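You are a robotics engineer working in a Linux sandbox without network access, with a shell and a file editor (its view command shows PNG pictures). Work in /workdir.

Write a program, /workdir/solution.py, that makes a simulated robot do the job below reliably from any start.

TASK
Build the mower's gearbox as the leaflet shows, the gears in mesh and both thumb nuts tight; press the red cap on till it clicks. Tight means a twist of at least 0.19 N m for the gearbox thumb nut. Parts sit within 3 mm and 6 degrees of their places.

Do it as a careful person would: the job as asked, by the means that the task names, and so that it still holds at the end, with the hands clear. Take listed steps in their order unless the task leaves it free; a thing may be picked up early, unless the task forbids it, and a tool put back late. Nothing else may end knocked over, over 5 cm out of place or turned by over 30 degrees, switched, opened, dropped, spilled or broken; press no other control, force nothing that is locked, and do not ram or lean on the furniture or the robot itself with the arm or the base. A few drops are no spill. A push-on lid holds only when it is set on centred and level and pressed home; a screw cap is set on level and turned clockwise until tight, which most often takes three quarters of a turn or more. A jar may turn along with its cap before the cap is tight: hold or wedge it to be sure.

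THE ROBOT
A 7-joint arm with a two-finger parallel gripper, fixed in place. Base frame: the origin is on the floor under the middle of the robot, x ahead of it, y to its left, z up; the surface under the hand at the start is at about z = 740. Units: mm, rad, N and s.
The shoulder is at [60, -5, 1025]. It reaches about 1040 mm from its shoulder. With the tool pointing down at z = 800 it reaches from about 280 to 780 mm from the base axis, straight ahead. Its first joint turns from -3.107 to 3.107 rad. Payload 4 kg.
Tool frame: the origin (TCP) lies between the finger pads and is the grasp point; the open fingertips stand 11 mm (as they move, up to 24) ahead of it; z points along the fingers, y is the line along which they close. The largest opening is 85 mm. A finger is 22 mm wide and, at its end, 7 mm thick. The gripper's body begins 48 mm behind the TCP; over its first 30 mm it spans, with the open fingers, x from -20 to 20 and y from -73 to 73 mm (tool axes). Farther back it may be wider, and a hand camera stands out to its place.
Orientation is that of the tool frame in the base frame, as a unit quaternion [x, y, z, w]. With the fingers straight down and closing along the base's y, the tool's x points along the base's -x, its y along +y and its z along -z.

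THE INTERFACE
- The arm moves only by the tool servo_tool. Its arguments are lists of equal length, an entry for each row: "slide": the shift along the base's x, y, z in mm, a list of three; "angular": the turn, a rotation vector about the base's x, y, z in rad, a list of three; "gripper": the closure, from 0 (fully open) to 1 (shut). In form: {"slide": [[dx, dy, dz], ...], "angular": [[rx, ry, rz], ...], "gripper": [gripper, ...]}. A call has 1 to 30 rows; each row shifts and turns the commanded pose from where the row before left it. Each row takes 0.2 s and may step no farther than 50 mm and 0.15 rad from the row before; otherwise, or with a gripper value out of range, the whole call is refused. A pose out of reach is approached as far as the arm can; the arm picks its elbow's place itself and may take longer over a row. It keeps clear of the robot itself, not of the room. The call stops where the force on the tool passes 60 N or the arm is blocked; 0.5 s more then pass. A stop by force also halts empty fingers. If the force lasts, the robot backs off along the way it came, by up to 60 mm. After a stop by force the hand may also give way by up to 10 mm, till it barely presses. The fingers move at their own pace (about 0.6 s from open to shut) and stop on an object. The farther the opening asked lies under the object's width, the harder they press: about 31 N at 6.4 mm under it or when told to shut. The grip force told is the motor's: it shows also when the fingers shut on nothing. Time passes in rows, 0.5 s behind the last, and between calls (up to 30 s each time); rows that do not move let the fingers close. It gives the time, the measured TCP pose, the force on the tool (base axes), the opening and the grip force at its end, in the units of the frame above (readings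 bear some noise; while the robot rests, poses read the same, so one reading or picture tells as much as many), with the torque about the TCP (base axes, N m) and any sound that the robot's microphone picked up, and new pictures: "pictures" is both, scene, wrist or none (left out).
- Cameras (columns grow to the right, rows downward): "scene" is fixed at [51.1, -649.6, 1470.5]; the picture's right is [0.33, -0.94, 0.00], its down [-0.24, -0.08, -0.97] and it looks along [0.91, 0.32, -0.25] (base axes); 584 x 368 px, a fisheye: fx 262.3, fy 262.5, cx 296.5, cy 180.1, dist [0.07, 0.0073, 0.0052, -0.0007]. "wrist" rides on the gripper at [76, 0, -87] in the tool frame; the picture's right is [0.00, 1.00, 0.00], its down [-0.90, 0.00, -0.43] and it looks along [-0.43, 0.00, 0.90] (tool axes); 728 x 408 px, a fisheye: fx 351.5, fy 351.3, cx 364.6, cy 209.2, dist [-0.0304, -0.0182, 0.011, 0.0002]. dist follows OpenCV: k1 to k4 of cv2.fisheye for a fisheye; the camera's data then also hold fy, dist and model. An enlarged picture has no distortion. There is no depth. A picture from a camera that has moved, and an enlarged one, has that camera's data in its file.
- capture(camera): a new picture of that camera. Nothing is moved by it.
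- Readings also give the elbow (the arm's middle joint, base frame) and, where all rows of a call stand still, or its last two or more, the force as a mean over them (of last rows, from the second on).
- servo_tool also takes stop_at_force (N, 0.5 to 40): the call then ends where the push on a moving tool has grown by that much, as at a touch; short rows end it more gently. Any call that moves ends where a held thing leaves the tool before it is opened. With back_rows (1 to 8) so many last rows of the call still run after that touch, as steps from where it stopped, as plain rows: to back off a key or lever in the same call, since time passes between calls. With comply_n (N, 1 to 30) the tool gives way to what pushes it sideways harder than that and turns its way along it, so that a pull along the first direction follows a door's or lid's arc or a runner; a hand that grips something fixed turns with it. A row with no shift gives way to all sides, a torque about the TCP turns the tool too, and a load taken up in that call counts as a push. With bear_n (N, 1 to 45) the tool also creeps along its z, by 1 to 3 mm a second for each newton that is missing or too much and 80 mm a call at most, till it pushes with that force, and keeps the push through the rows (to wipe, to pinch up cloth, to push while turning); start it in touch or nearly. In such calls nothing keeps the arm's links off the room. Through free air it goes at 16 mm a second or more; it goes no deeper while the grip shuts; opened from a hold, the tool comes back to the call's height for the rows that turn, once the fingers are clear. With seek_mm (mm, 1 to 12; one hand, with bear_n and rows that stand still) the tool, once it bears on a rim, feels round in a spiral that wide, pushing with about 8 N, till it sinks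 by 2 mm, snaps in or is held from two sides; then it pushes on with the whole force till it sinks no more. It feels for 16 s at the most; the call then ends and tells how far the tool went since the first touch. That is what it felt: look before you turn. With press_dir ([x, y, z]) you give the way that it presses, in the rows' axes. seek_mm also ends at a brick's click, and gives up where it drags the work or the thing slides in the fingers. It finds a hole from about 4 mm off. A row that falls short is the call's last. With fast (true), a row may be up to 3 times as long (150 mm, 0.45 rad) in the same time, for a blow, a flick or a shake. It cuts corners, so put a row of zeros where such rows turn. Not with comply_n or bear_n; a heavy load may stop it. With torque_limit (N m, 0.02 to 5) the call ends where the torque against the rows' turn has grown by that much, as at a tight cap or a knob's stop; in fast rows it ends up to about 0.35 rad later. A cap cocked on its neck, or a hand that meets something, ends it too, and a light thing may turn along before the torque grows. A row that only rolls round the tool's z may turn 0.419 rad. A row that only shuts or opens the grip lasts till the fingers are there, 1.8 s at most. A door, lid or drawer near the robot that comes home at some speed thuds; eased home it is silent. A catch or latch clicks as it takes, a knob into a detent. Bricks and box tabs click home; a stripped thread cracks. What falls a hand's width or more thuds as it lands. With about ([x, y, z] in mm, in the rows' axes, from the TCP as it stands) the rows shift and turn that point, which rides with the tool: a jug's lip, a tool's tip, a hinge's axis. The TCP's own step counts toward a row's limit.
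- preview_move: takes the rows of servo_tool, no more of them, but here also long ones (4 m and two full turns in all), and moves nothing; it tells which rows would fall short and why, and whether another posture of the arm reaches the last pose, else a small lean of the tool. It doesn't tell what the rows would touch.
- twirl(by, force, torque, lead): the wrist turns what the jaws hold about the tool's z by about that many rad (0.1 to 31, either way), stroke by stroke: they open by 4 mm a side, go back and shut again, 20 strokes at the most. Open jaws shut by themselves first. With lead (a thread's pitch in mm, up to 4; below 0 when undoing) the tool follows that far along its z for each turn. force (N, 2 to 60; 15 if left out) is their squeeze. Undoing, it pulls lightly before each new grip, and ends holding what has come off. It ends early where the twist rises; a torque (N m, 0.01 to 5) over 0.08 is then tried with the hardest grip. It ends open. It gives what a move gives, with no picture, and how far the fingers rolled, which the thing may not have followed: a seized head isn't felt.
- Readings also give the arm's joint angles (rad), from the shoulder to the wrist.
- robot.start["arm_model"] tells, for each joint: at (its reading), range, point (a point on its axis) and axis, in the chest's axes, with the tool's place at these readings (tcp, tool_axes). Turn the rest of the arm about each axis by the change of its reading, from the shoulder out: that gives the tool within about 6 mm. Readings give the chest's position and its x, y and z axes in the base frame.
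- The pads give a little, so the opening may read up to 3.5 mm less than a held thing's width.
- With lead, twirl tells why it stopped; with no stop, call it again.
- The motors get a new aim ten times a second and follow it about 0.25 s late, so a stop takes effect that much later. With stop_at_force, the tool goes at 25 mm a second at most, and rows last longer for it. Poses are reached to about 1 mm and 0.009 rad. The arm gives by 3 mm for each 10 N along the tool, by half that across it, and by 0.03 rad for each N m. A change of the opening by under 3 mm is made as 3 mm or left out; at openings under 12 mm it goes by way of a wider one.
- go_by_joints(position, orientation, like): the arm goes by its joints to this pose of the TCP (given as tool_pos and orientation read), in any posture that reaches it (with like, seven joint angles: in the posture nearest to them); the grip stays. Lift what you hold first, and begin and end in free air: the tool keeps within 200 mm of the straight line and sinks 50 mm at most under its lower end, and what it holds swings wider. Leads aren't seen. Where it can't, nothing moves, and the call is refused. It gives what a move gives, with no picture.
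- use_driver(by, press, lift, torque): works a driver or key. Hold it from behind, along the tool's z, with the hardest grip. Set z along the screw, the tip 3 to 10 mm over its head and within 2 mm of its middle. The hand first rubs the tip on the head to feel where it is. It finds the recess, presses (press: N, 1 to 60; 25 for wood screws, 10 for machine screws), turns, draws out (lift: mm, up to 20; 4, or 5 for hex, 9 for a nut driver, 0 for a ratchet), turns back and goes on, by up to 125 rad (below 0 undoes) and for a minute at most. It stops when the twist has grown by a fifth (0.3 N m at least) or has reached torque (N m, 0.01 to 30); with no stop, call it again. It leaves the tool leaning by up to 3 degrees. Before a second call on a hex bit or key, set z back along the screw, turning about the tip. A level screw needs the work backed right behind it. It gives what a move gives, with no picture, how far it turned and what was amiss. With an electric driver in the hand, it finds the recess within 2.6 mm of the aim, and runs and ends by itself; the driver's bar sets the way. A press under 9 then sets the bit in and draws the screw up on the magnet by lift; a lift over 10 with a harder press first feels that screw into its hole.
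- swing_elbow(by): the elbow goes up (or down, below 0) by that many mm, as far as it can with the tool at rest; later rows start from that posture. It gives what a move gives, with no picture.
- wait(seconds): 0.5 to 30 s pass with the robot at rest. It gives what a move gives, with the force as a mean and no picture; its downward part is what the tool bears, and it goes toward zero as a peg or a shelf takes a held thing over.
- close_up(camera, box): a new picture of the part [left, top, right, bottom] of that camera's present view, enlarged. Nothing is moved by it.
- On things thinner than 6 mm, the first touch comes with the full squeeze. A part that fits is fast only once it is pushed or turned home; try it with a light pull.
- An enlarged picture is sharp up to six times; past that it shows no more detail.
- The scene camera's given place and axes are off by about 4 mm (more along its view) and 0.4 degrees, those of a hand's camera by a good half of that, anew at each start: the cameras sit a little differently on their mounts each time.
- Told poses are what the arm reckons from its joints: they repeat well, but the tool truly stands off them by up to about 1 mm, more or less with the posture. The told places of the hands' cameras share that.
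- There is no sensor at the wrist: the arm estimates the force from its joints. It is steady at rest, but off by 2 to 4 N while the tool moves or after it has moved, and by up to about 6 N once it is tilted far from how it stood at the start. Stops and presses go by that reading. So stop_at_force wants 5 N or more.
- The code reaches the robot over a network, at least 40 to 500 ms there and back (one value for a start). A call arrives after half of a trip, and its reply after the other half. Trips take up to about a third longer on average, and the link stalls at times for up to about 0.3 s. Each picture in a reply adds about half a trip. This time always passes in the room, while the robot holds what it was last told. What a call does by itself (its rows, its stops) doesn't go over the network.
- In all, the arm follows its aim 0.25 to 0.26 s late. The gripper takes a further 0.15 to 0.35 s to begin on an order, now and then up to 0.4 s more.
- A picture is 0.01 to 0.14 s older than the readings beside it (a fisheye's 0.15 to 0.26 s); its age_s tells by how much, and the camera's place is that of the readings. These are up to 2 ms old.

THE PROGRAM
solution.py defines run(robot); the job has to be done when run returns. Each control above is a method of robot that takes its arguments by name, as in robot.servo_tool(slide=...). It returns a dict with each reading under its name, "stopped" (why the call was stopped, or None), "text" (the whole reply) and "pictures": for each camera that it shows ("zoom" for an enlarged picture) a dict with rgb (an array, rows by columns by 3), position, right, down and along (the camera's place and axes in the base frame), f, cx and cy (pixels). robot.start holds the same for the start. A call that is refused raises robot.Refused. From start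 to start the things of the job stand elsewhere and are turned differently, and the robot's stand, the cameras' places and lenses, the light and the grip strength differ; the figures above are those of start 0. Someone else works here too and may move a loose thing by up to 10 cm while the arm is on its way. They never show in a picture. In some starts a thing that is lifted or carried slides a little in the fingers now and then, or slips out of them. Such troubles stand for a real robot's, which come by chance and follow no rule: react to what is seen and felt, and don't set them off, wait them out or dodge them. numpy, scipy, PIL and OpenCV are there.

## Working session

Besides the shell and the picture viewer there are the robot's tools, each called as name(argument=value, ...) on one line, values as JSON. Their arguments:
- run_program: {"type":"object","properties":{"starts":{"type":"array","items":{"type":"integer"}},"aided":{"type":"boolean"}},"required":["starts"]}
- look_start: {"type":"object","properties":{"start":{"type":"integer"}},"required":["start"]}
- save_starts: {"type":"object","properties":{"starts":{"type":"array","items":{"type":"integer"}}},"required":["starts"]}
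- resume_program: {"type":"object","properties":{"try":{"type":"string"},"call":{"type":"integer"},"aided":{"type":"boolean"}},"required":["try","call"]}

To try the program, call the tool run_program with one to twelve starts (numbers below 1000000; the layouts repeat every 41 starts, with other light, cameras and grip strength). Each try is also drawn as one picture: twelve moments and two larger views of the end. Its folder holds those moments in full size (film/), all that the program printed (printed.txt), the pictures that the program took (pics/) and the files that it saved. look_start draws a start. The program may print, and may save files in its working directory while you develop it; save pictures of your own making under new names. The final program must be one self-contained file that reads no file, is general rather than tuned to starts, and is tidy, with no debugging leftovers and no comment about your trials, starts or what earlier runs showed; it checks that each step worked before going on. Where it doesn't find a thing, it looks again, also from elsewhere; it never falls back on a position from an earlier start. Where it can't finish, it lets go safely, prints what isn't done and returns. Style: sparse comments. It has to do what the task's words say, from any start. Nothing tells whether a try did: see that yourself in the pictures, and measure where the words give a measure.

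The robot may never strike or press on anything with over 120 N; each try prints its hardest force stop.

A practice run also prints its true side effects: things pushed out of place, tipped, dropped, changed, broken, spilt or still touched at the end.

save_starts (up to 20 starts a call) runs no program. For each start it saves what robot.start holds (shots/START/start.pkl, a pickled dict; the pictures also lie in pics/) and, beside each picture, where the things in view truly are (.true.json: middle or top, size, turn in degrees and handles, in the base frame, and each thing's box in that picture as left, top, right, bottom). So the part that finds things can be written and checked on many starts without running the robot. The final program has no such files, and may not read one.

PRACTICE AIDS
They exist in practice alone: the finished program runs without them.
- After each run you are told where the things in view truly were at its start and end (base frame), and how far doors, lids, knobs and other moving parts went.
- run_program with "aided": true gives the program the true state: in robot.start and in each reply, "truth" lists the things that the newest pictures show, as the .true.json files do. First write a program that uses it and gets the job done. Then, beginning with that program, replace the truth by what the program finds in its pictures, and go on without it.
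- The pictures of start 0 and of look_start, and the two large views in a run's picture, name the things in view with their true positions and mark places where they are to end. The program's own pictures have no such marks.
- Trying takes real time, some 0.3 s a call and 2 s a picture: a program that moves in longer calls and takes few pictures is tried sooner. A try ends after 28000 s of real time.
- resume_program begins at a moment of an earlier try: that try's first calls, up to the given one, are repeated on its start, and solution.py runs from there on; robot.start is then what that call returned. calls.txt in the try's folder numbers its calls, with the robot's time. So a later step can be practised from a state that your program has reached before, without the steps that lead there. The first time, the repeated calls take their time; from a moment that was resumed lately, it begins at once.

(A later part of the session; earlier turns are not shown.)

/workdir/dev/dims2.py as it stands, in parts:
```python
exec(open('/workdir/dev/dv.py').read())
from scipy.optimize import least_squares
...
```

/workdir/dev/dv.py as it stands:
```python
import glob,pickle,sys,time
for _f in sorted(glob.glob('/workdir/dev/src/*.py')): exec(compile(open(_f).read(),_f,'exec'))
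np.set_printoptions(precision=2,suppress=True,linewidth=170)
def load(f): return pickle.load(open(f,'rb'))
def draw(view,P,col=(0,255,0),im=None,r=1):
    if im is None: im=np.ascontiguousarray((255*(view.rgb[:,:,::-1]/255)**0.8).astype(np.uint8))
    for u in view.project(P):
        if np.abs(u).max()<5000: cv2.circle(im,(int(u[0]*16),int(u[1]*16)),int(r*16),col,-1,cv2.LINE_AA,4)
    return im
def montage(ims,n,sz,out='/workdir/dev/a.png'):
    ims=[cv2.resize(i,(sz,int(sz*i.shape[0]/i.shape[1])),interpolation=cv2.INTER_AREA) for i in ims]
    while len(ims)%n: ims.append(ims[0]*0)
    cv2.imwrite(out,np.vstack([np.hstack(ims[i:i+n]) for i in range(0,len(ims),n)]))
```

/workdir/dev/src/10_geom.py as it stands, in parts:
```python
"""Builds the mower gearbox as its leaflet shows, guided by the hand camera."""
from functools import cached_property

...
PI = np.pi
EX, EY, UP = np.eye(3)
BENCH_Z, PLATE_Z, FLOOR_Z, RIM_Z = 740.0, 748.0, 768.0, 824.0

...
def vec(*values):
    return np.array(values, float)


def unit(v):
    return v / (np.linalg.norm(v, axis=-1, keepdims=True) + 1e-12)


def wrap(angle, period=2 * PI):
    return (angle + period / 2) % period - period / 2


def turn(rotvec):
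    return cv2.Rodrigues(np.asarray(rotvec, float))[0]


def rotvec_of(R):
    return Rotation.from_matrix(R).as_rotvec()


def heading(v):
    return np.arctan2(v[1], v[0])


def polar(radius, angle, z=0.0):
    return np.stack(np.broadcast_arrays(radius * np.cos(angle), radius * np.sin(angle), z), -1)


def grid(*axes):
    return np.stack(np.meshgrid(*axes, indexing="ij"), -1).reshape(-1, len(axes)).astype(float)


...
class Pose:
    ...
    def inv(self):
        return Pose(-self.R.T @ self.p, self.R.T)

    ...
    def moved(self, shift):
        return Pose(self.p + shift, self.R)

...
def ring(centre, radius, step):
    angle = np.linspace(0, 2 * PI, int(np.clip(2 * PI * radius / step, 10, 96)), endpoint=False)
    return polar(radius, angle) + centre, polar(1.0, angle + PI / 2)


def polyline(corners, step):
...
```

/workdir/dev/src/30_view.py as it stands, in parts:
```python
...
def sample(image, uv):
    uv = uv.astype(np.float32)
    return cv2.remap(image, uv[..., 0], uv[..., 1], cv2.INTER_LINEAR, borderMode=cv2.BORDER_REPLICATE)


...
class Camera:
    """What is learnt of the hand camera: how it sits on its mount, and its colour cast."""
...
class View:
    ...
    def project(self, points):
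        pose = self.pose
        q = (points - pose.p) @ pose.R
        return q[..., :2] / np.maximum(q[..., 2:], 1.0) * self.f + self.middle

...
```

View /workdir/dev/leaf.png

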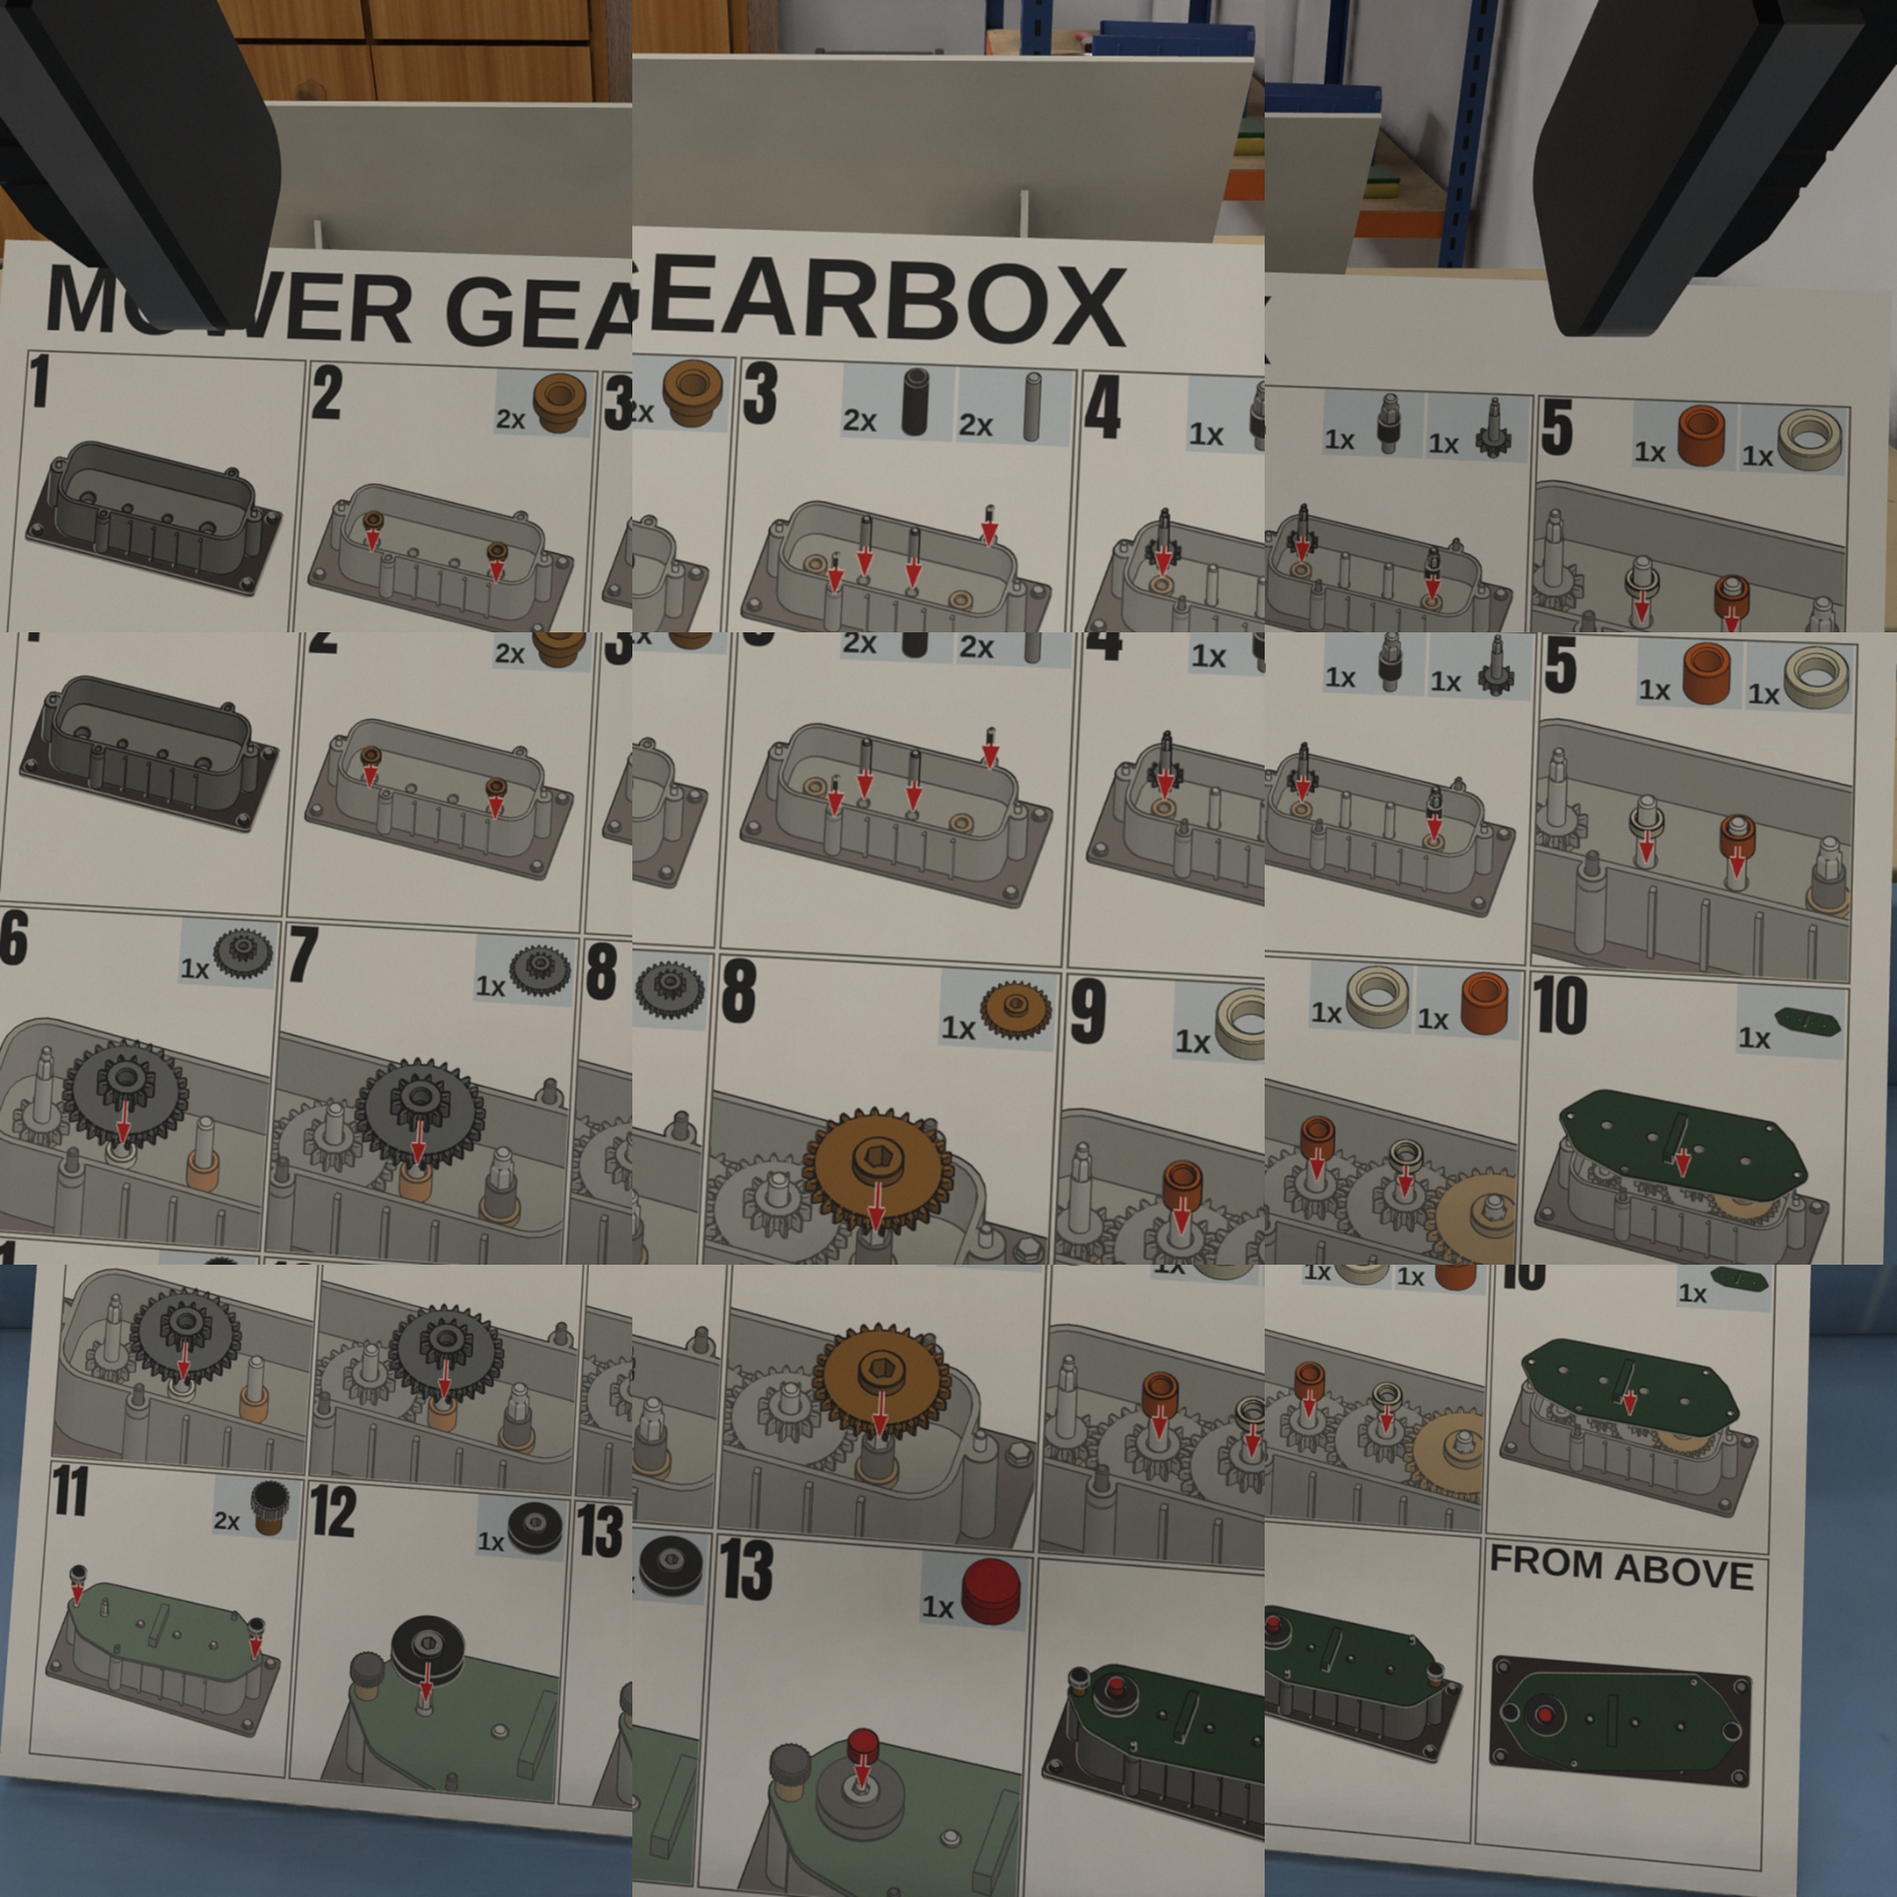

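```bash
cd /workdir; ls runs runs/009_start24 shots/0 shots/0/pics; python -c "
import pickle,json
s=pickle.load(open('shots/0/start.pkl','rb'))
for k,v in s.items():
    if k!='pictures': print(k,v)
"; cat shots/0/pics/*wrist.true.json | head -c 2500; cat dev/e4.py
```

```text
runs:
002_start1
004_start1
005_start1
006_start24
007_start24
008_start24
009_start24

runs/009_start24:
calls.txt
film
film.png
h0.pkl
h1.pkl
h10.pkl
h11.pkl
h12.pkl
h13.pkl
h14.pkl
h15.pkl
h16.pkl
h2.pkl
h3.pkl
h4.pkl
h5.pkl
h6.pkl
h7.pkl
h8.pkl
h9.pkl
pics
printed.txt
s0.pkl
s1.pkl
s2.pkl
s3.pkl
s4.pkl
solution.py

shots/0:
pics
start.pkl

shots/0/pics:
000_scene.json
000_scene.png
000_scene.true.json
000_wrist.json
000_wrist.png
000_wrist.true.json
stopped None
text time: 0.0
tool_pos: [416.7, 194.3, 1075.9]
orientation: [0.0, 1.0, 0.0, 0.0]
wrist_force: [0.0, 0.0, 0.0]
wrist_torque: [0.0, 0.0, 0.0]
grip_width: 85.3
finger_force: 0.0
joint angles: [0.063, 0.281, -0.583, 1.482, 0.155, 1.426, 2.491]
elbow: [173.0, 1.1, 1429.9]
chest position: [-0.0, -0.1, 1024.8]
chest axes: [[1.0, 0.0004, 0.0], [-0.0004, 1.0, 0.0], [0.0, 0.0, 1.0]]
time 0.0
tool_pos [416.7, 194.3, 1075.9]
orientation [0.0, 1.0, 0.0, 0.0]
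wrist_force [0.0, 0.0, 0.0]
wrist_torque [0.0, 0.0, 0.0]
grip_width 85.3
finger_force 0.0
joint angles [0.063, 0.281, -0.583, 1.482, 0.155, 1.426, 2.491]
elbow [173.0, 1.1, 1429.9]
chest position [-0.0, -0.1, 1024.8]
chest axes [[1.0, 0.0004, 0.0], [-0.0004, 1.0, 0.0], [0.0, 0.0, 1.0]]
arm_model {'at': [0.06266, 0.2803, -0.58381, 1.48248, 0.15533, 1.42524, 2.49058], 'range': [[-3.05433, 3.05433], [-2.19911, 2.19911], [-3.05433, 3.05433], [0.03491, 2.53073], [-3.05433, 3.05433], [-2.04204, 2.04204], [-3.05433, 3.05433]], 'point': [[60.0, 0.0, -128.4], [60.3, -5.4, 0.0], [118.8, -8.1, 202.2], [173.2, 0.6, 405.3], [333.5, 130.7, 376.0], [416.8, 194.3, 360.7], [416.8, 194.4, 193.2]], 'axis': [[0.0, 0.0, 1.0], [-0.0625, 0.998, 0.0], [-0.2761, -0.0173, -0.961], [-0.5808, 0.7996, 0.1525], [-0.7872, -0.5994, 0.1451], [-0.6059, 0.7955, -0.0007], [-0.0004, 0.0005, 1.0]], 'slides': [False, False, False, False, False, False, False], 'tcp': [416.8, 194.3, 51.2], 'tool_axes': [[-1.0, 0.0, -0.0004], [0.0, 1.0, -0.0005], [0.0004, -0.0005, -1.0]]}
{"time_s": 0.0, "things": [{"name": "bronze bushing", "centre": [242.0, 450.0, 751.0], "size": [28.0, 27.0, 22.0], "yaw": 150.0, "tilt": 0, "foot_top_z": [740.0, 762.0], "box": [549, -12, 580, 17]}, {"name": "plain shaft", "centre": [580.0, 169.0, 788.0], "size": [12.0, 12.0, 80.0], "yaw": -46.0, "tilt": 0, "foot_top_z": [748.0, 828.0], "box": [338, 237, 351, 273]}, {"name": "plain shaft", "centre": [610.0, 138.0, 788.0], "size": [12.0, 12.0, 80.0], "yaw": -46.0, "tilt": 0, "foot_top_z": [748.0, 828.0], "box": [315, 256, 329, 292]}, {"name": "short spacer", "centre": [314.0, 637.0, 744.0], "size": [22.0, 21.0, 9.0], "yaw": -134.0, "tilt": 0, "foot_top_z": [740.0, 749.0], "box": [642, 69, 658, 87]}, {"name": "double gear", "centre": [43.0, 578.0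, 752.0], "size": [89.0, 89.0, 24.0], "yaw": 53.0, "tilt": 0, "foot_top_z": [740.0, 764.0], "box": [574, -129, 663, -41]}, {"name": "long spacer", "centre": [163.0, 389.0, 751.0], "size": [22.0, 21.0, 22.0], "yaw": -148.0, "tilt": 0, "foot_top_z": [740.0, 762.0], "box": [506, -74, 538, -47]}, {"name": "long spacer", "centre": [195.0, 422.0, 751.0], "size": [22.0, 21.0, 22.0], "yaw": 145.0, "tilt": 0, "foot_top_z": [740.0, 762.0], "box": [529, -48, 561, -21]}, {"name": "double gear", "centre": [155.0, 494.0, 752.0], "size": [89.0, 89.0, 24.0], "yaw": -129.0, "tilt": 0, "foot_top_z": [740.0, 764.0], "box": [542, -85, 625, -1]}, {"name": "short spacer", "centre": [320.0, 534.0, 744.0], "size": [22.0, 21.0, 9.0], "yaw": 179.0, "tilt": 0, "foot_top_z": [740.0, 749.0], "box": [597, 58, 615, 78]}, {"name": "input shaft", "centre": [860.0, 99.0, 794.0], "size": [41.0, 41.0, 108.0], "yaw": -156.0, "tilt": 0, "foot_top_z": [740.0, 848.0], "box": [300, 359, 324, 401]}, {"name": "output shaft", "centre": [521.0, 70.0, 780.0], "size": [21.0, 21.0, 80.0], "yaw": -118.0, "tilt": 0, "foot_top_z": [740.0, 820.0], "box": [253, 191, 277, 225]}, {"name": "bronze gear", "centre": [679.0, -108.0, 749.0], "size": [89.0, 89.0, 19.0], "yaw": -143.0, "tilt": 0, "foot_top_z": [740.0, 759.0], "box": [161, 258, 208, 305]}, {"name": "gearbox cover", "centre": [341.0, 219.0, 752.0], "size": [320.0, 142.0, 24.0], "yaw": -43.0, "tilt": 0, "foot_top_z": [740.0, 764.0], "box": [284, -41, 504, 158]}, {"name": "belt pulley", "centre": [545.0, -11.0, 749.0], "size": [56.0, 55.0, 18.0], "yaw": 128.0, "tilt": 0, "foot_top_z": [740.0, 758.0], "box": [200, 191, 239, 232]}, {"name": "gearbox thumb nut", "centre": [359.0, 585.0, 752.0], "size": [26.0, 26.0, 32def scene_zoom(x,robot,name,P,rad):
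    c=robot.start['pictures']['scene']
    d=np.array(P)-c['position']; v=np.array([d@c['right'],d@c['down'],d@c['along']])
    th=np.arctan2(np.hypot(v[0],v[1]),v[2]); k=c['dist']; td=th*(1+k[0]*th**2+k[1]*th**4+k[2]*th**6)
    u=v[:2]/np.hypot(v[0],v[1])*td*c['f']+[c['cx'],c['cy']]; h=rad/np.linalg.norm(v)*c['f']
    x.tag(name,robot.close_up(camera='scene',box=[int(u[0]-h),int(u[1]-h),int(u[0]+h),int(u[1]+h)]))
def run(robot):
    x=X(robot)
    x.travel([480,-170,1080],ori(-np.pi/2))
    H=np.array([470,-170,800.])
    n=0
    for yaw,pitch,dist,T,rad in [(-np.pi/2,0.3,340,H,175),(-2.7,0.0,340,H,175),(0,0.44,380,H,175),(np.pi/2,0.3,340,H,175),(2.4,-0.3,330,H,175),
            (np.pi/2,0.3,210,H+[0,100,0],85),(np.pi/2,0.3,210,H+[0,-100,0],85),(np.pi/2,-0.6,260,H+[0,140,0],85),(-np.pi/2,0.3,210,H+[0,100,0],85),(-np.pi/2,0.3,210,H+[0,-100,0],85),
            (-np.pi/2,0.44,380,[300,-170,745],175),(np.pi/2,0.1,380,[300,-170,745],175),(-np.pi/2,-0.5,260,[300,-150,750],70),
            (-np.pi/2,0.2,330,[420,-440,770],130),(-0.3,0.2,330,[420,-440,770],130),
            (np.pi/2,0.0,520,[720,-130,850],300),(-np.pi/2,0.0,520,[720,-130,850],300)]:
        p,R=x.campose(T,dist,yaw,pitch)
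        x.hop(p,R,z=1080 if T[0]>600 else 950)
        x.r=robot.wait(seconds=0.5)
        x.tag(f'h{n}',x.zoom(T,rad)); n+=1
    for k,(yaw,g) in enumerate([(0,0),(np.pi/2,0),(np.pi/2,0.6),(np.pi/2,1),(0,1)]):
        x.travel([480,130,1100],ori(yaw),g=g)
        x.r=robot.wait(seconds=1.5)
        scene_zoom(x,robot,f's{k}',[480,130,1190],130)
```

```bash
cd /workdir; cat > dev/hand1.py <<'E'
exec(open('/workdir/dev/dv.py').read())
ims=[]
for k in range(5):
    d=load(f'/workdir/runs/009_start24/s{k}.pkl')
    v=View(d['pic'],Camera()); tool=Pose(d['pos'],Rotation.from_quat(d['quat']).as_matrix())
    e=tool.inv(v.eye); print(k,d['w'],e,np.degrees(heading(e)))
    # rectify onto the plane through tool axis facing the camera most
    ax=1 if abs(e[0])>abs(e[1]) else 0
    a=np.arange(-130,130,0.4); z=np.arange(-260,40,0.4)
    A,Z=np.meshgrid(a,z); P=np.zeros(A.shape+(3,)); P[...,ax]=A; P[...,2]=Z
    im=sample(v.rgb[:,:,::-1],v.project(tool(P))); im=np.ascontiguousarray((255*(im/255)**0.55).astype(np.uint8))
    for t in range(-120,121,20):
        x=int((t+130)/0.4); im[::6,x]=(0,255,255); cv2.putText(im,str(t),(x-12,12),0,0.4,(0,0,255),1)
    for t in range(-240,41,20):
        y=min(int((t+260)/0.4),749); im[y,::6]=(0,255,255); cv2.putText(im,str(t),(0,y),0,0.4,(0,0,255),1)
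    cv2.putText(im,f'{"xy"[ax]} w{d["w"]}',(40,40),0,0.8,(0,0,255),2)
    ims.append(im)
montage([ims[i] for i in (0,1,3,4)],2,650)
E
python dev/hand1.py
```

```text
0 85.1 [ -78.46 -369.99 -208.32] -101.97279083000849
1 85.1 [ 368.61  -77.78 -212.04] -11.915319158104875
2 34.4 [ 368.41  -78.58 -212.15] -12.039959259872782
3 0.0 [ 369.41  -83.59 -208.26] -12.749953956734782
4 0.0 [ -80.01 -367.59 -212.19] -102.27925229387505
```

View /workdir/dev/a.png

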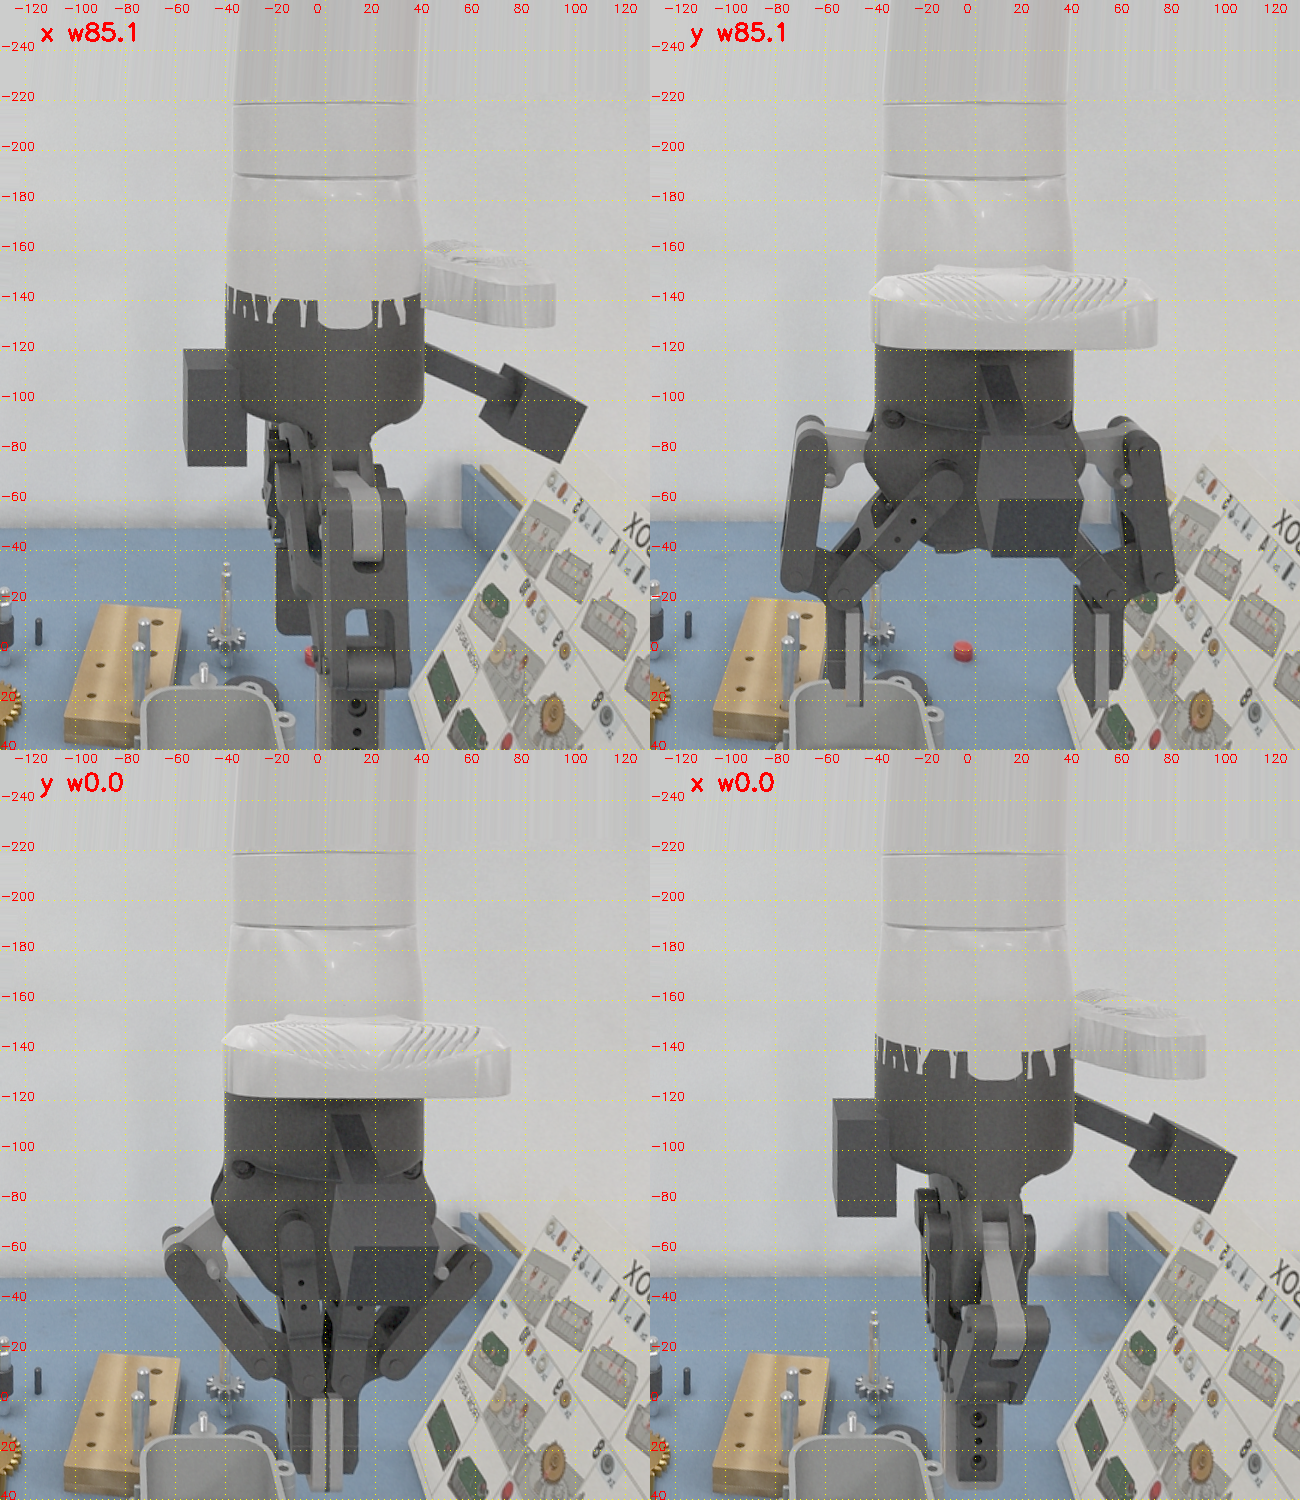

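```bash
cd /workdir; cat > dev/stat.py <<'E'
exec(open('/workdir/dev/dv.py').read())
import json
def truth(s):
    T=[]
    for c in ('scene','wrist'):
        for t in json.load(open(f'/workdir/shots/{s}/pics/000_{c}.true.json'))['things']:
            if not any(t['name']==o['name'] and np.allclose(t['centre'],o['centre'],atol=2) for o in T): T.append(t)
    return T
if __name__=='__main__':
  names=set()
  for s in range(30):
    T=truth(s); st=load(f'/workdir/shots/{s}/start.pkl')
    names|={t['name'] for t in T}
    C=np.array([t['centre'] for t in T if 'cover' not in t['name']]); d=C[:,:2]-(60,0)
    r=np.hypot(*d.T); a=np.degrees(np.arctan2(d[:,1],d[:,0]))
    cov=[t for t in T if 'cover' in t['name']]
    gaps=[np.hypot(*(np.array(p['centre'][:2])-q['centre'][:2]))-max(p['size'][:2])/2-max(q['size'][:2])/2 for i,p in enumerate(T) for q in T[:i] if 'cover' not in p['name']+q['name']]
    print(s,len(T),'r %.0f %.0f az %.0f %.0f gap %.0f'%(r.min(),r.max(),a.min(),a.max(),min(gaps)),[(c['centre'][:2],c['yaw']) for c in cov],st['chest position'],st['tool_pos'],st['joint angles'][2])
  print(names)
E
mv dev/stat.py dev/tstat.py; python dev/tstat.py
```

```text
0 16 r 402 806 az -10 92 gap 24 [([341.0, 219.0], -43.0)] [-0.0, -0.1, 1024.8] [416.7, 194.3, 1075.9] -0.583
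1 16 r 282 759 az -66 41 gap 23 [([300.0, -170.0], -90.0)] [0.0, 0.0, 1024.8] [490.7, -137.2, 1057.4] 0.813
2 16 r 322 825 az -12 89 gap 30 [([403.0, 155.0], -40.0)] [-0.0, -0.1, 1024.7] [191.0, 418.3, 1056.0] -0.014
3 16 r 473 889 az 4 92 gap 31 [([355.0, 351.0], -44.0)] [-0.1, -0.1, 1024.8] [460.3, 0.7, 1053.8] -1.674
4 16 r 405 704 az -56 53 gap 31 [([350.0, -20.0], -90.0)] [-0.0, 0.1, 1024.9] [443.2, -226.5, 1064.0] 0.625
5 16 r 265 794 az -62 37 gap 31 [([356.0, -183.0], -90.0)] [-0.2, -0.0, 1024.8] [239.8, -289.7, 1109.4] 0.0
6 16 r 257 693 az -52 50 gap 31 [([363.0, -96.0], -89.0)] [0.1, -0.1, 1024.9] [458.9, -195.4, 1076.5] 0.794
7 16 r 278 787 az -4 93 gap 26 [([363.0, 211.0], -41.0)] [0.0, -0.0, 1024.8] [318.0, 332.2, 1060.0] 0.0
8 16 r 264 716 az -55 60 gap 31 [([341.0, -53.0], 87.0)] [0.2, 0.2, 1024.7] [368.8, -269.3, 1106.3] 0.187
9 16 r 363 837 az -12 93 gap 29 [([393.0, 193.0], -42.0)] [0.0, 0.0, 1024.8] [447.4, 105.4, 1085.1] -1.189
10 16 r 275 768 az -61 46 gap 24 [([349.0, -126.0], -93.0)] [-0.0, 0.0, 1024.7] [423.3, -78.0, 1106.5] 0.564
11 16 r 445 782 az -6 92 gap 31 [([322.0, 313.0], 138.0)] [-0.0, -0.0, 1024.8] [281.2, 394.0, 1032.8] -0.04
12 16 r 206 733 az -101 -1 gap 29 [([233.0, -262.0], -135.0)] [0.1, 0.1, 1024.7] [47.1, -430.9, 1087.8] 0.37
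13 16 r 268 846 az -30 66 gap 31 [([335.0, 240.0], -110.0)] [-0.1, -0.0, 1024.9] [382.0, 259.1, 1124.6] -0.014
14 16 r 451 820 az -95 -5 gap -5 [([334.0, -359.0], -134.0)] [-0.0, 0.1, 1024.8] [252.1, -384.5, 1078.0] 0.017
15 16 r 384 818 az -99 -0 gap 21 [([202.0, -313.0], -137.0)] [0.0, -0.1, 1025.0] [442.7, -315.6, 1040.3] 0.337
16 16 r 462 697 az -68 52 gap 26 [([351.0, -41.0], -96.0)] [0.1, -0.1, 1024.6] [295.5, -305.3, 1063.4] 0.01
17 16 r 361 814 az -3 85 gap 30 [([342.0, 260.0], -46.0)] [-0.1, 0.1, 1024.8] [105.3, 447.5, 1060.4] 0.098
18 16 r 310 805 az -108 -13 gap 31 [([176.0, -289.0], -129.0)] [-0.1, -0.2, 1024.8] [167.1, -409.5, 1034.5] 0.03
19 16 r 351 721 az -46 43 gap 31 [([394.0, -9.0], -91.0)] [0.1, 0.1, 1024.7] [422.6, -341.8, 1072.9] 0.363
20 16 r 333 736 az -53 54 gap 31 [([368.0, -37.0], -94.0)] [0.3, 0.2, 1024.9] [212.4, -310.5, 1115.6] 0.024
21 16 r 435 816 az -2 88 gap 31 [([392.0, 225.0], -45.0)] [0.1, -0.0, 1024.8] [375.5, 204.3, 1097.2] -0.599
22 16 r 442 766 az -11 93 gap 25 [([315.0, 225.0], -58.0)] [-0.1, -0.0, 1024.9] [415.0, -107.4, 1078.9] 0.658
23 16 r 345 874 az -88 8 gap 32 [([435.0, -222.0], -131.0)] [-0.1, 0.2, 1024.8] [501.5, -209.0, 1055.5] 0.597
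24 16 r 247 660 az -73 43 gap 29 [([300.0, -170.0], -90.0)] [0.1, 0.1, 1024.8] [499.8, -44.0, 1060.5] 0.548
25 16 r 377 812 az -103 -8 gap 31 [([263.0, -275.0], -136.0)] [-0.0, -0.0, 1024.7] [434.4, -327.4, 1068.3] 0.354
26 16 r 499 824 az -53 41 gap 31 [([474.0, -20.0], -94.0)] [-0.0, 0.0, 1024.8] [456.6, -294.9, 1037.9] 0.457
27 16 r 434 801 az 3 89 gap 26 [([375.0, 275.0], -45.0)] [0.0, 0.0, 1024.7] [114.4, 358.3, 1097.4] -0.01
28 16 r 484 764 az -8 87 gap 30 [([423.0, 213.0], -51.0)] [-0.2, 0.0, 1024.6] [370.4, 271.8, 1039.2] -0.182
29 16 r 305 704 az -61 52 gap 31 [([302.0, -77.0], -85.0)] [0.1, -0.0, 1024.9] [426.6, 36.3, 1110.8] 1.316
{'double gear', 'input shaft', 'belt pulley', 'gearbox cover', 'plain shaft', 'bronze bushing', 'gearbox thumb nut', 'bronze gear', 'dowel pin', 'output shaft', 'short spacer', 'long spacer'}
```

```bash
cd /workdir; cat > dev/src/25_hand.py <<'E'

# ---------------------------------------------------------------- the hand

DOWN = np.diag([1.0, -1.0, -1.0])
LENS = vec(76, 0, -87)
SIGHT = unit(vec(-0.43, 0, 0.903))
FULL_OPENING = 85.0


def facing(yaw, pitch=0.0):
    """Fingers down with the camera on the yaw side; pitch lifts the camera's side."""
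    return turn(UP * yaw) @ DOWN @ turn(EY * pitch)


def fingertip(opening):
    """How far the fingertips stand ahead of the TCP."""
    return np.sqrt(57.5 ** 2 - (opening / 2 - 5.7) ** 2) - 33.0


def finger_plates(opening):
    """One half of the gripper as (half width in x, outline in y and z)."""
    y, z = opening / 2, fingertip(opening)
    swing = 0.7 - np.arcsin((y - 5.7) / 57.5)
    ky, kz, _ = vec(30.6, -83.5, 0) + turn(UP * swing) @ vec(31.5, -3.7, 0)
    return [(8.0, [(y + 7, z - 6.5), (y + 13, z - 8), (y + 14.5, z - 40), (y + 7, z - 40)]),
            (11.0, [(y, z), (y + 7, z), (y + 7, z - 38), (y, z - 38)]),
            (13.5, [(y + 2, z - 40), (y + 14, z - 39), (y + 29, z - 46), (y + 31.5, z - 51), (ky + 6, kz + 1),
                    (ky + 3, kz - 6), (25, -85)]),
            (19.5, [(y + 2, z - 41), (y + 12, z - 40), (y + 14, z - 46), (20, -80), (7, -80)]),
            (20.0, [(0, -49), (18, -49), (43, -75), (43, -92), (0, -92)])]


def box_skin(x0, x1, y0, y1, z0, z1, step):
    limits = np.array([(x0, x1), (y0, y1), (z0, z1)], float)
    P = grid(*[np.linspace(a, b, int((b - a) / step) + 2) for a, b in limits])
    return P[(P[:, :, None] == limits).any((1, 2))]


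BODY = np.vstack([box_skin(-60, -33, -19, 19, -125, -75, 8), box_skin(57, 105, -19, 19, -120, -76, 8),
                  box_skin(30, 89, -53, 53, -168, -135, 10), ring(UP * -87, 30, 7)[0]]
                 + [ring(UP * z, 43 if z > -200 else 52, 8)[0] for z in (-90, -110, -140, -180, *range(-210, -380, -30))])


@lru_cache(maxsize=None)
def hand_points(opening):
    half = []
    for width, outline in finger_plates(opening):
        corners = np.array([(0, y, z) for y, z in outline + outline[:1]], float)
        edge = np.vstack([corners, polyline(corners, 4.0)[0]])
        half += [edge + EX * x for x in np.linspace(-width, width, int(width / 3) + 2)]
    half = np.vstack(half)
    return np.vstack([half, half * (1, -1, 1), BODY])


@lru_cache(maxsize=None)
def hand_widths(opening):
    table = np.zeros((260, 170), np.float32)
    for width, outline in finger_plates(opening):
        cv2.fillPoly(table, [np.round((np.array(outline) + (0, 100)) * 2).astype(np.int32)], width + 1)
    return cv2.dilate(table, np.ones((5, 5), np.uint8), anchor=(4, 2))


def hand_hides(points, opening):
    """Which points, given in the tool's axes, the gripper hides from its camera."""
    ray = points - LENS
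    run = np.maximum(-ray[:, :1], 1e-3)
    xs = np.linspace(-20, 20, 21)
    share = (LENS[0] - xs) / run
    rows = np.clip((LENS[2] + ray[:, 2:] * share + 100) * 2, 0, 259).astype(int)
    cols = np.minimum(np.abs(ray[:, 1:2]) * share * 2, 169).astype(int)
    return ((hand_widths(round(opening))[rows, cols] > np.abs(xs)) & (share < 1)).any(1)
E
cat > dev/src/50_arm.py <<'E'

# ---------------------------------------------------------------- the arm

UPPER_ARM, FOREARM, WRIST_BACK = 420.8, 314.3, 310.0
FAST, SLOW = 45.0, 12.0


class Arm:
    def __init__(self, robot):
        self.robot = robot
        self.reading = robot.start
        self.shoulder = (np.array(robot.start["chest position"]) + robot.start["arm_model"]["point"][0]) * (1, 1, 0)
        self.shoulder[2] = robot.start["chest position"][2]
        self.lens = robot.start["pictures"]["wrist"]
        self.camera = Camera()
        self.closure = 0.0
        self.at_rest = True

    @property
    def pose(self):
        return Pose(self.reading["tool_pos"], Rotation.from_quat(self.reading["orientation"]).as_matrix())

    @property
    def opening(self):
        return float(np.clip(self.reading["grip_width"], 0, FULL_OPENING))

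    @property
    def force(self):
        return np.array(self.reading["wrist_force"])

    def azimuth(self, point):
        return heading(point - self.shoulder)

    def wrist(self, pose):
        return pose.p - WRIST_BACK * pose.axis - self.shoulder

    def joints(self, pose):
        """The elbow-up posture for a pose."""
        w = self.wrist(pose)
        d = np.clip(np.linalg.norm(w), 120, UPPER_ARM + FOREARM - 0.1)
        lift = np.arctan2(np.hypot(*w[:2]), w[2]) - np.arccos((UPPER_ARM ** 2 + d ** 2 - FOREARM ** 2) / (2 * UPPER_ARM * d))
        elbow = np.arccos((d ** 2 - UPPER_ARM ** 2 - FOREARM ** 2) / (2 * UPPER_ARM * FOREARM))
        M = (turn(UP * heading(w)) @ turn(EY * (lift + elbow))).T @ pose.R
        return vec(heading(w), lift, 0, elbow, -heading(M[:, 2]), np.arccos(np.clip(M[2, 2], -1, 1)),
                   np.arctan2(M[2, 1], M[2, 0]))

    def ease(self, pose):
        """From 1 well inside the joints' ranges down to 0 at their ends, and below that beyond them."""
        q = self.joints(pose)
        return min(1.0, (729 - np.linalg.norm(self.wrist(pose))) / 40, (q[1] - 0.03) / 0.15, (2.47 - q[3]) / 0.2,
                   (1.5 - abs(q[4])) / 0.6, (q[5] - 0.2) / 0.3, (1.98 - q[5]) / 0.15, (2.85 - abs(q[6])) / 0.4)

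    def within_reach(self, pose):
        """The pose, shifted towards or away from the robot as far as the arm needs."""
        outward = unit(self.wrist(pose) * (1, 1, 0))
        for _ in range(60):
            q = self.joints(pose)
            if np.linalg.norm(self.wrist(pose)) > 715 or q[5] > 1.95:
                pose = pose.moved(-8 * outward)
            elif q[1] < 0.15 or q[3] > 2.4:
                pose = pose.moved(8 * outward)
            else:
                break
        return pose

    def swing(self, start, end):
        """Poses from start to end round the robot, rolling the way that the last joint allows."""
        def split(pose):
            w = self.wrist(pose)
            R = turn(UP * -heading(w)) @ pose.R
            tilt = unit(np.cross(-UP, R[:, 2])) * np.arccos(np.clip(-R[2, 2], -1, 1))
            roll, last = heading((turn(-tilt) @ R)[:, 0]), self.joints(pose)[6]
            return vec(np.hypot(*w[:2]), heading(w), w[2], last + wrap(roll - last), *tilt)

        a, b = split(start), split(end)
        change = np.abs(b - a)
        length = np.linalg.norm(change[:3] * (1, max(a[0], b[0]), 1)) + WRIST_BACK * np.linalg.norm(change[4:])
        poses = []
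        for s in np.linspace(a, b, int(max(length / 40, (change[1] + change[3]) / 0.13)) + 2)[1:]:
            R = turn(UP * s[1]) @ turn(s[4:]) @ facing(s[3])
            poses.append(Pose(self.shoulder + polar(*s[:3]) + WRIST_BACK * R[:, 2], R))
        return poses

    def call(self, control, **arguments):
        self.reading = getattr(self.robot, control)(**arguments)
        self.at_rest = control == "wait"
        return self.reading["stopped"]

    def rows(self, rows, **options):
        """Runs (shift, turn) rows; gives the reason if they were stopped."""
        for first in range(0, len(rows), 30):
            part = rows[first:first + 30]
            stopped = self.call("servo_tool", slide=[np.asarray(r[0], float).tolist() for r in part],
                                angular=[np.asarray(r[1], float).tolist() for r in part],
                                gripper=[self.closure] * len(part), **options)
            if stopped:
                return stopped
        return None

    @staticmethod
    def stretch(shift=(0, 0, 0), spin=(0, 0, 0), step=SLOW, swivel=0.14):
        shift, spin = np.array(shift, float), np.array(spin, float)
        n = int(max(np.linalg.norm(shift) / step, np.linalg.norm(spin) / swivel)) + 1
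        return [(shift / n, spin / n)] * n

    def follow(self, legs, rest=0, **options):
        """Goes through (pose, step length) legs."""
        rows, last = [], self.pose
        for pose, step in legs:
            rows += self.stretch(pose.p - last.p, rotvec_of(pose.R @ last.R.T), step)
            last = pose
        stopped = self.rows(rows + self.stretch() * rest, **options)
        self.at_rest = rest > 0 and not stopped
        return stopped

    def go(self, pose, step=SLOW, **options):
        return self.follow([(pose, step)], **options)

    def shift(self, shift, step=SLOW, **options):
        return self.rows(self.stretch(shift, step=step), **options)

    def set_opening(self, opening):
        self.closure = float(np.clip(1 - opening / FULL_OPENING, 0, 1))
        self.rows(self.stretch() * 2)

    def untwist(self):
        """Brings the arm back to its elbow-up posture, should it have drifted from it."""
        like = self.joints(self.pose)
        if np.abs(like - self.reading["joint angles"]).max() > 0.5:
            self.call("go_by_joints", position=self.reading["tool_pos"], orientation=self.reading["orientation"],
                      like=like.tolist())

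    def viewpoint(self, target, distance, yaw, pitch):
        R = facing(yaw, pitch)
        return Pose(target - R @ (LENS + SIGHT * distance), R)

    def look(self, target, radius):
        """An enlarged picture of what lies within the radius of the target."""
        if not self.at_rest:
            self.call("wait", seconds=0.5)
        tool = self.pose
        x, y, z = (tool.inv(target) - LENS) @ np.array([EY, np.cross(SIGHT, EY), SIGHT]).T
        angle = np.arctan2(np.hypot(x, y), z)
        bent = angle * np.polyval([*self.lens["dist"][::-1], 1], angle ** 2)
        middle = unit(vec(x, y)) * bent * self.lens["f"] + (self.lens["cx"], self.lens["cy"])
        size = vec(*self.lens["rgb"].shape[1::-1])
        half = np.clip(np.arctan2(radius, np.linalg.norm((x, y, z))) * self.lens["f"], 50, size / 2)
        middle = np.clip(middle, half, size - half)
        box = np.round([*(middle - half), *(middle + half)]).astype(int).tolist()
        picture = self.robot.close_up(camera="wrist", box=box)["pictures"]["zoom"]
        return View(picture, self.camera, tool, self.opening)
E
sed -i 's/from functools import cached_property/from functools import cached_property, lru_cache/; s/BENCH_Z, PLATE_Z, FLOOR_Z, RIM_Z = 740.0, 748.0, 768.0, 824.0/BENCH_Z, PLATE_Z, FLOOR_Z, RIM_Z = 740.0, 748.0, 770.0, 826.0/' dev/src/10_geom.py
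cat > dev/mk.sh <<'E'
#!/bin/bash
# usage: mk.sh [extra files...]  -> solution.py
cd /workdir
first=1
: > solution.py
for f in dev/src/*.py "$@"; do
  [ $first = 1 ] || echo >> solution.py
  first=0
  cat $f >> solution.py
done
python -m py_compile solution.py && wc -l solution.py
E
chmod +x dev/mk.sh
cat > dev/c1.py <<'E'
import pickle
def keep(name,view,truth=None):
    cv2.imwrite(name+'.png',view.rgb[:,:,::-1])
    pickle.dump(dict(told=(view.told.p,view.told.R),f=view.f,middle=view.middle,tool=(view.tool.p,view.tool.R),opening=view.opening,truth=truth),open(name+'.pkl','wb'))
def run(robot):
    arm=Arm(robot)
    last={}
    orig=robot.close_up
    class R2:
        def __getattr__(s,k): return getattr(robot,k)
        def close_up(s,**k):
            r=robot.close_up(**k); last['truth']=r.get('truth'); return r
    arm.robot=R2()
    def goto(pose):
        st=arm.follow([(p,FAST) for p in arm.swing(arm.pose,pose)],rest=2)
        print('goto',np.round(pose.p),'err',np.round(arm.pose.p-pose.p,1),'ease %.2f'%arm.ease(pose),np.round(arm.joints(pose),2),arm.reading['joint angles'],st,arm.reading['time'])
    arm.shift(UP*max(0,1090-arm.pose.p[2]),FAST)
    print(arm.reading['joint angles'],np.round(arm.joints(arm.pose),2))
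    goto(arm.viewpoint(arm.shoulder*(1,1,0)+polar(520,0,740),480,0,0.44))
    arm.untwist(); print(arm.reading['joint angles'],arm.reading['time'])
    v=arm.look(arm.shoulder*(1,1,0)+polar(520,0,740),5000); keep('wide',v,last['truth']); print(v.rgb.shape,v.f)
    T=[t for t in robot.start['truth'] if 'cover' in t['name']] if isinstance(robot.start['truth'],list) else []
    if not T: print(robot.start['truth'])
    az=round(arm.azimuth(np.array(T[0]['centre']))/(PI/4)*0.9)*PI/4
    n=0
    for r,a,yaw in [(690,x,0) for x in (-0.85,-0.42,0,0.42,0.85)]+[(340,0.9,1.57),(340,0,1.57),(340,-0.9,1.57)]:
        tgt=arm.shoulder*(1,1,0)+polar(r,az+a,740)
        goto(arm.viewpoint(tgt,440,az+a+yaw,0.44))
        v=arm.look(tgt,285); keep(f'v{n}',v,last['truth']); n+=1
E
dev/mk.sh dev/c1.py
```

```text
674 solution.py
```

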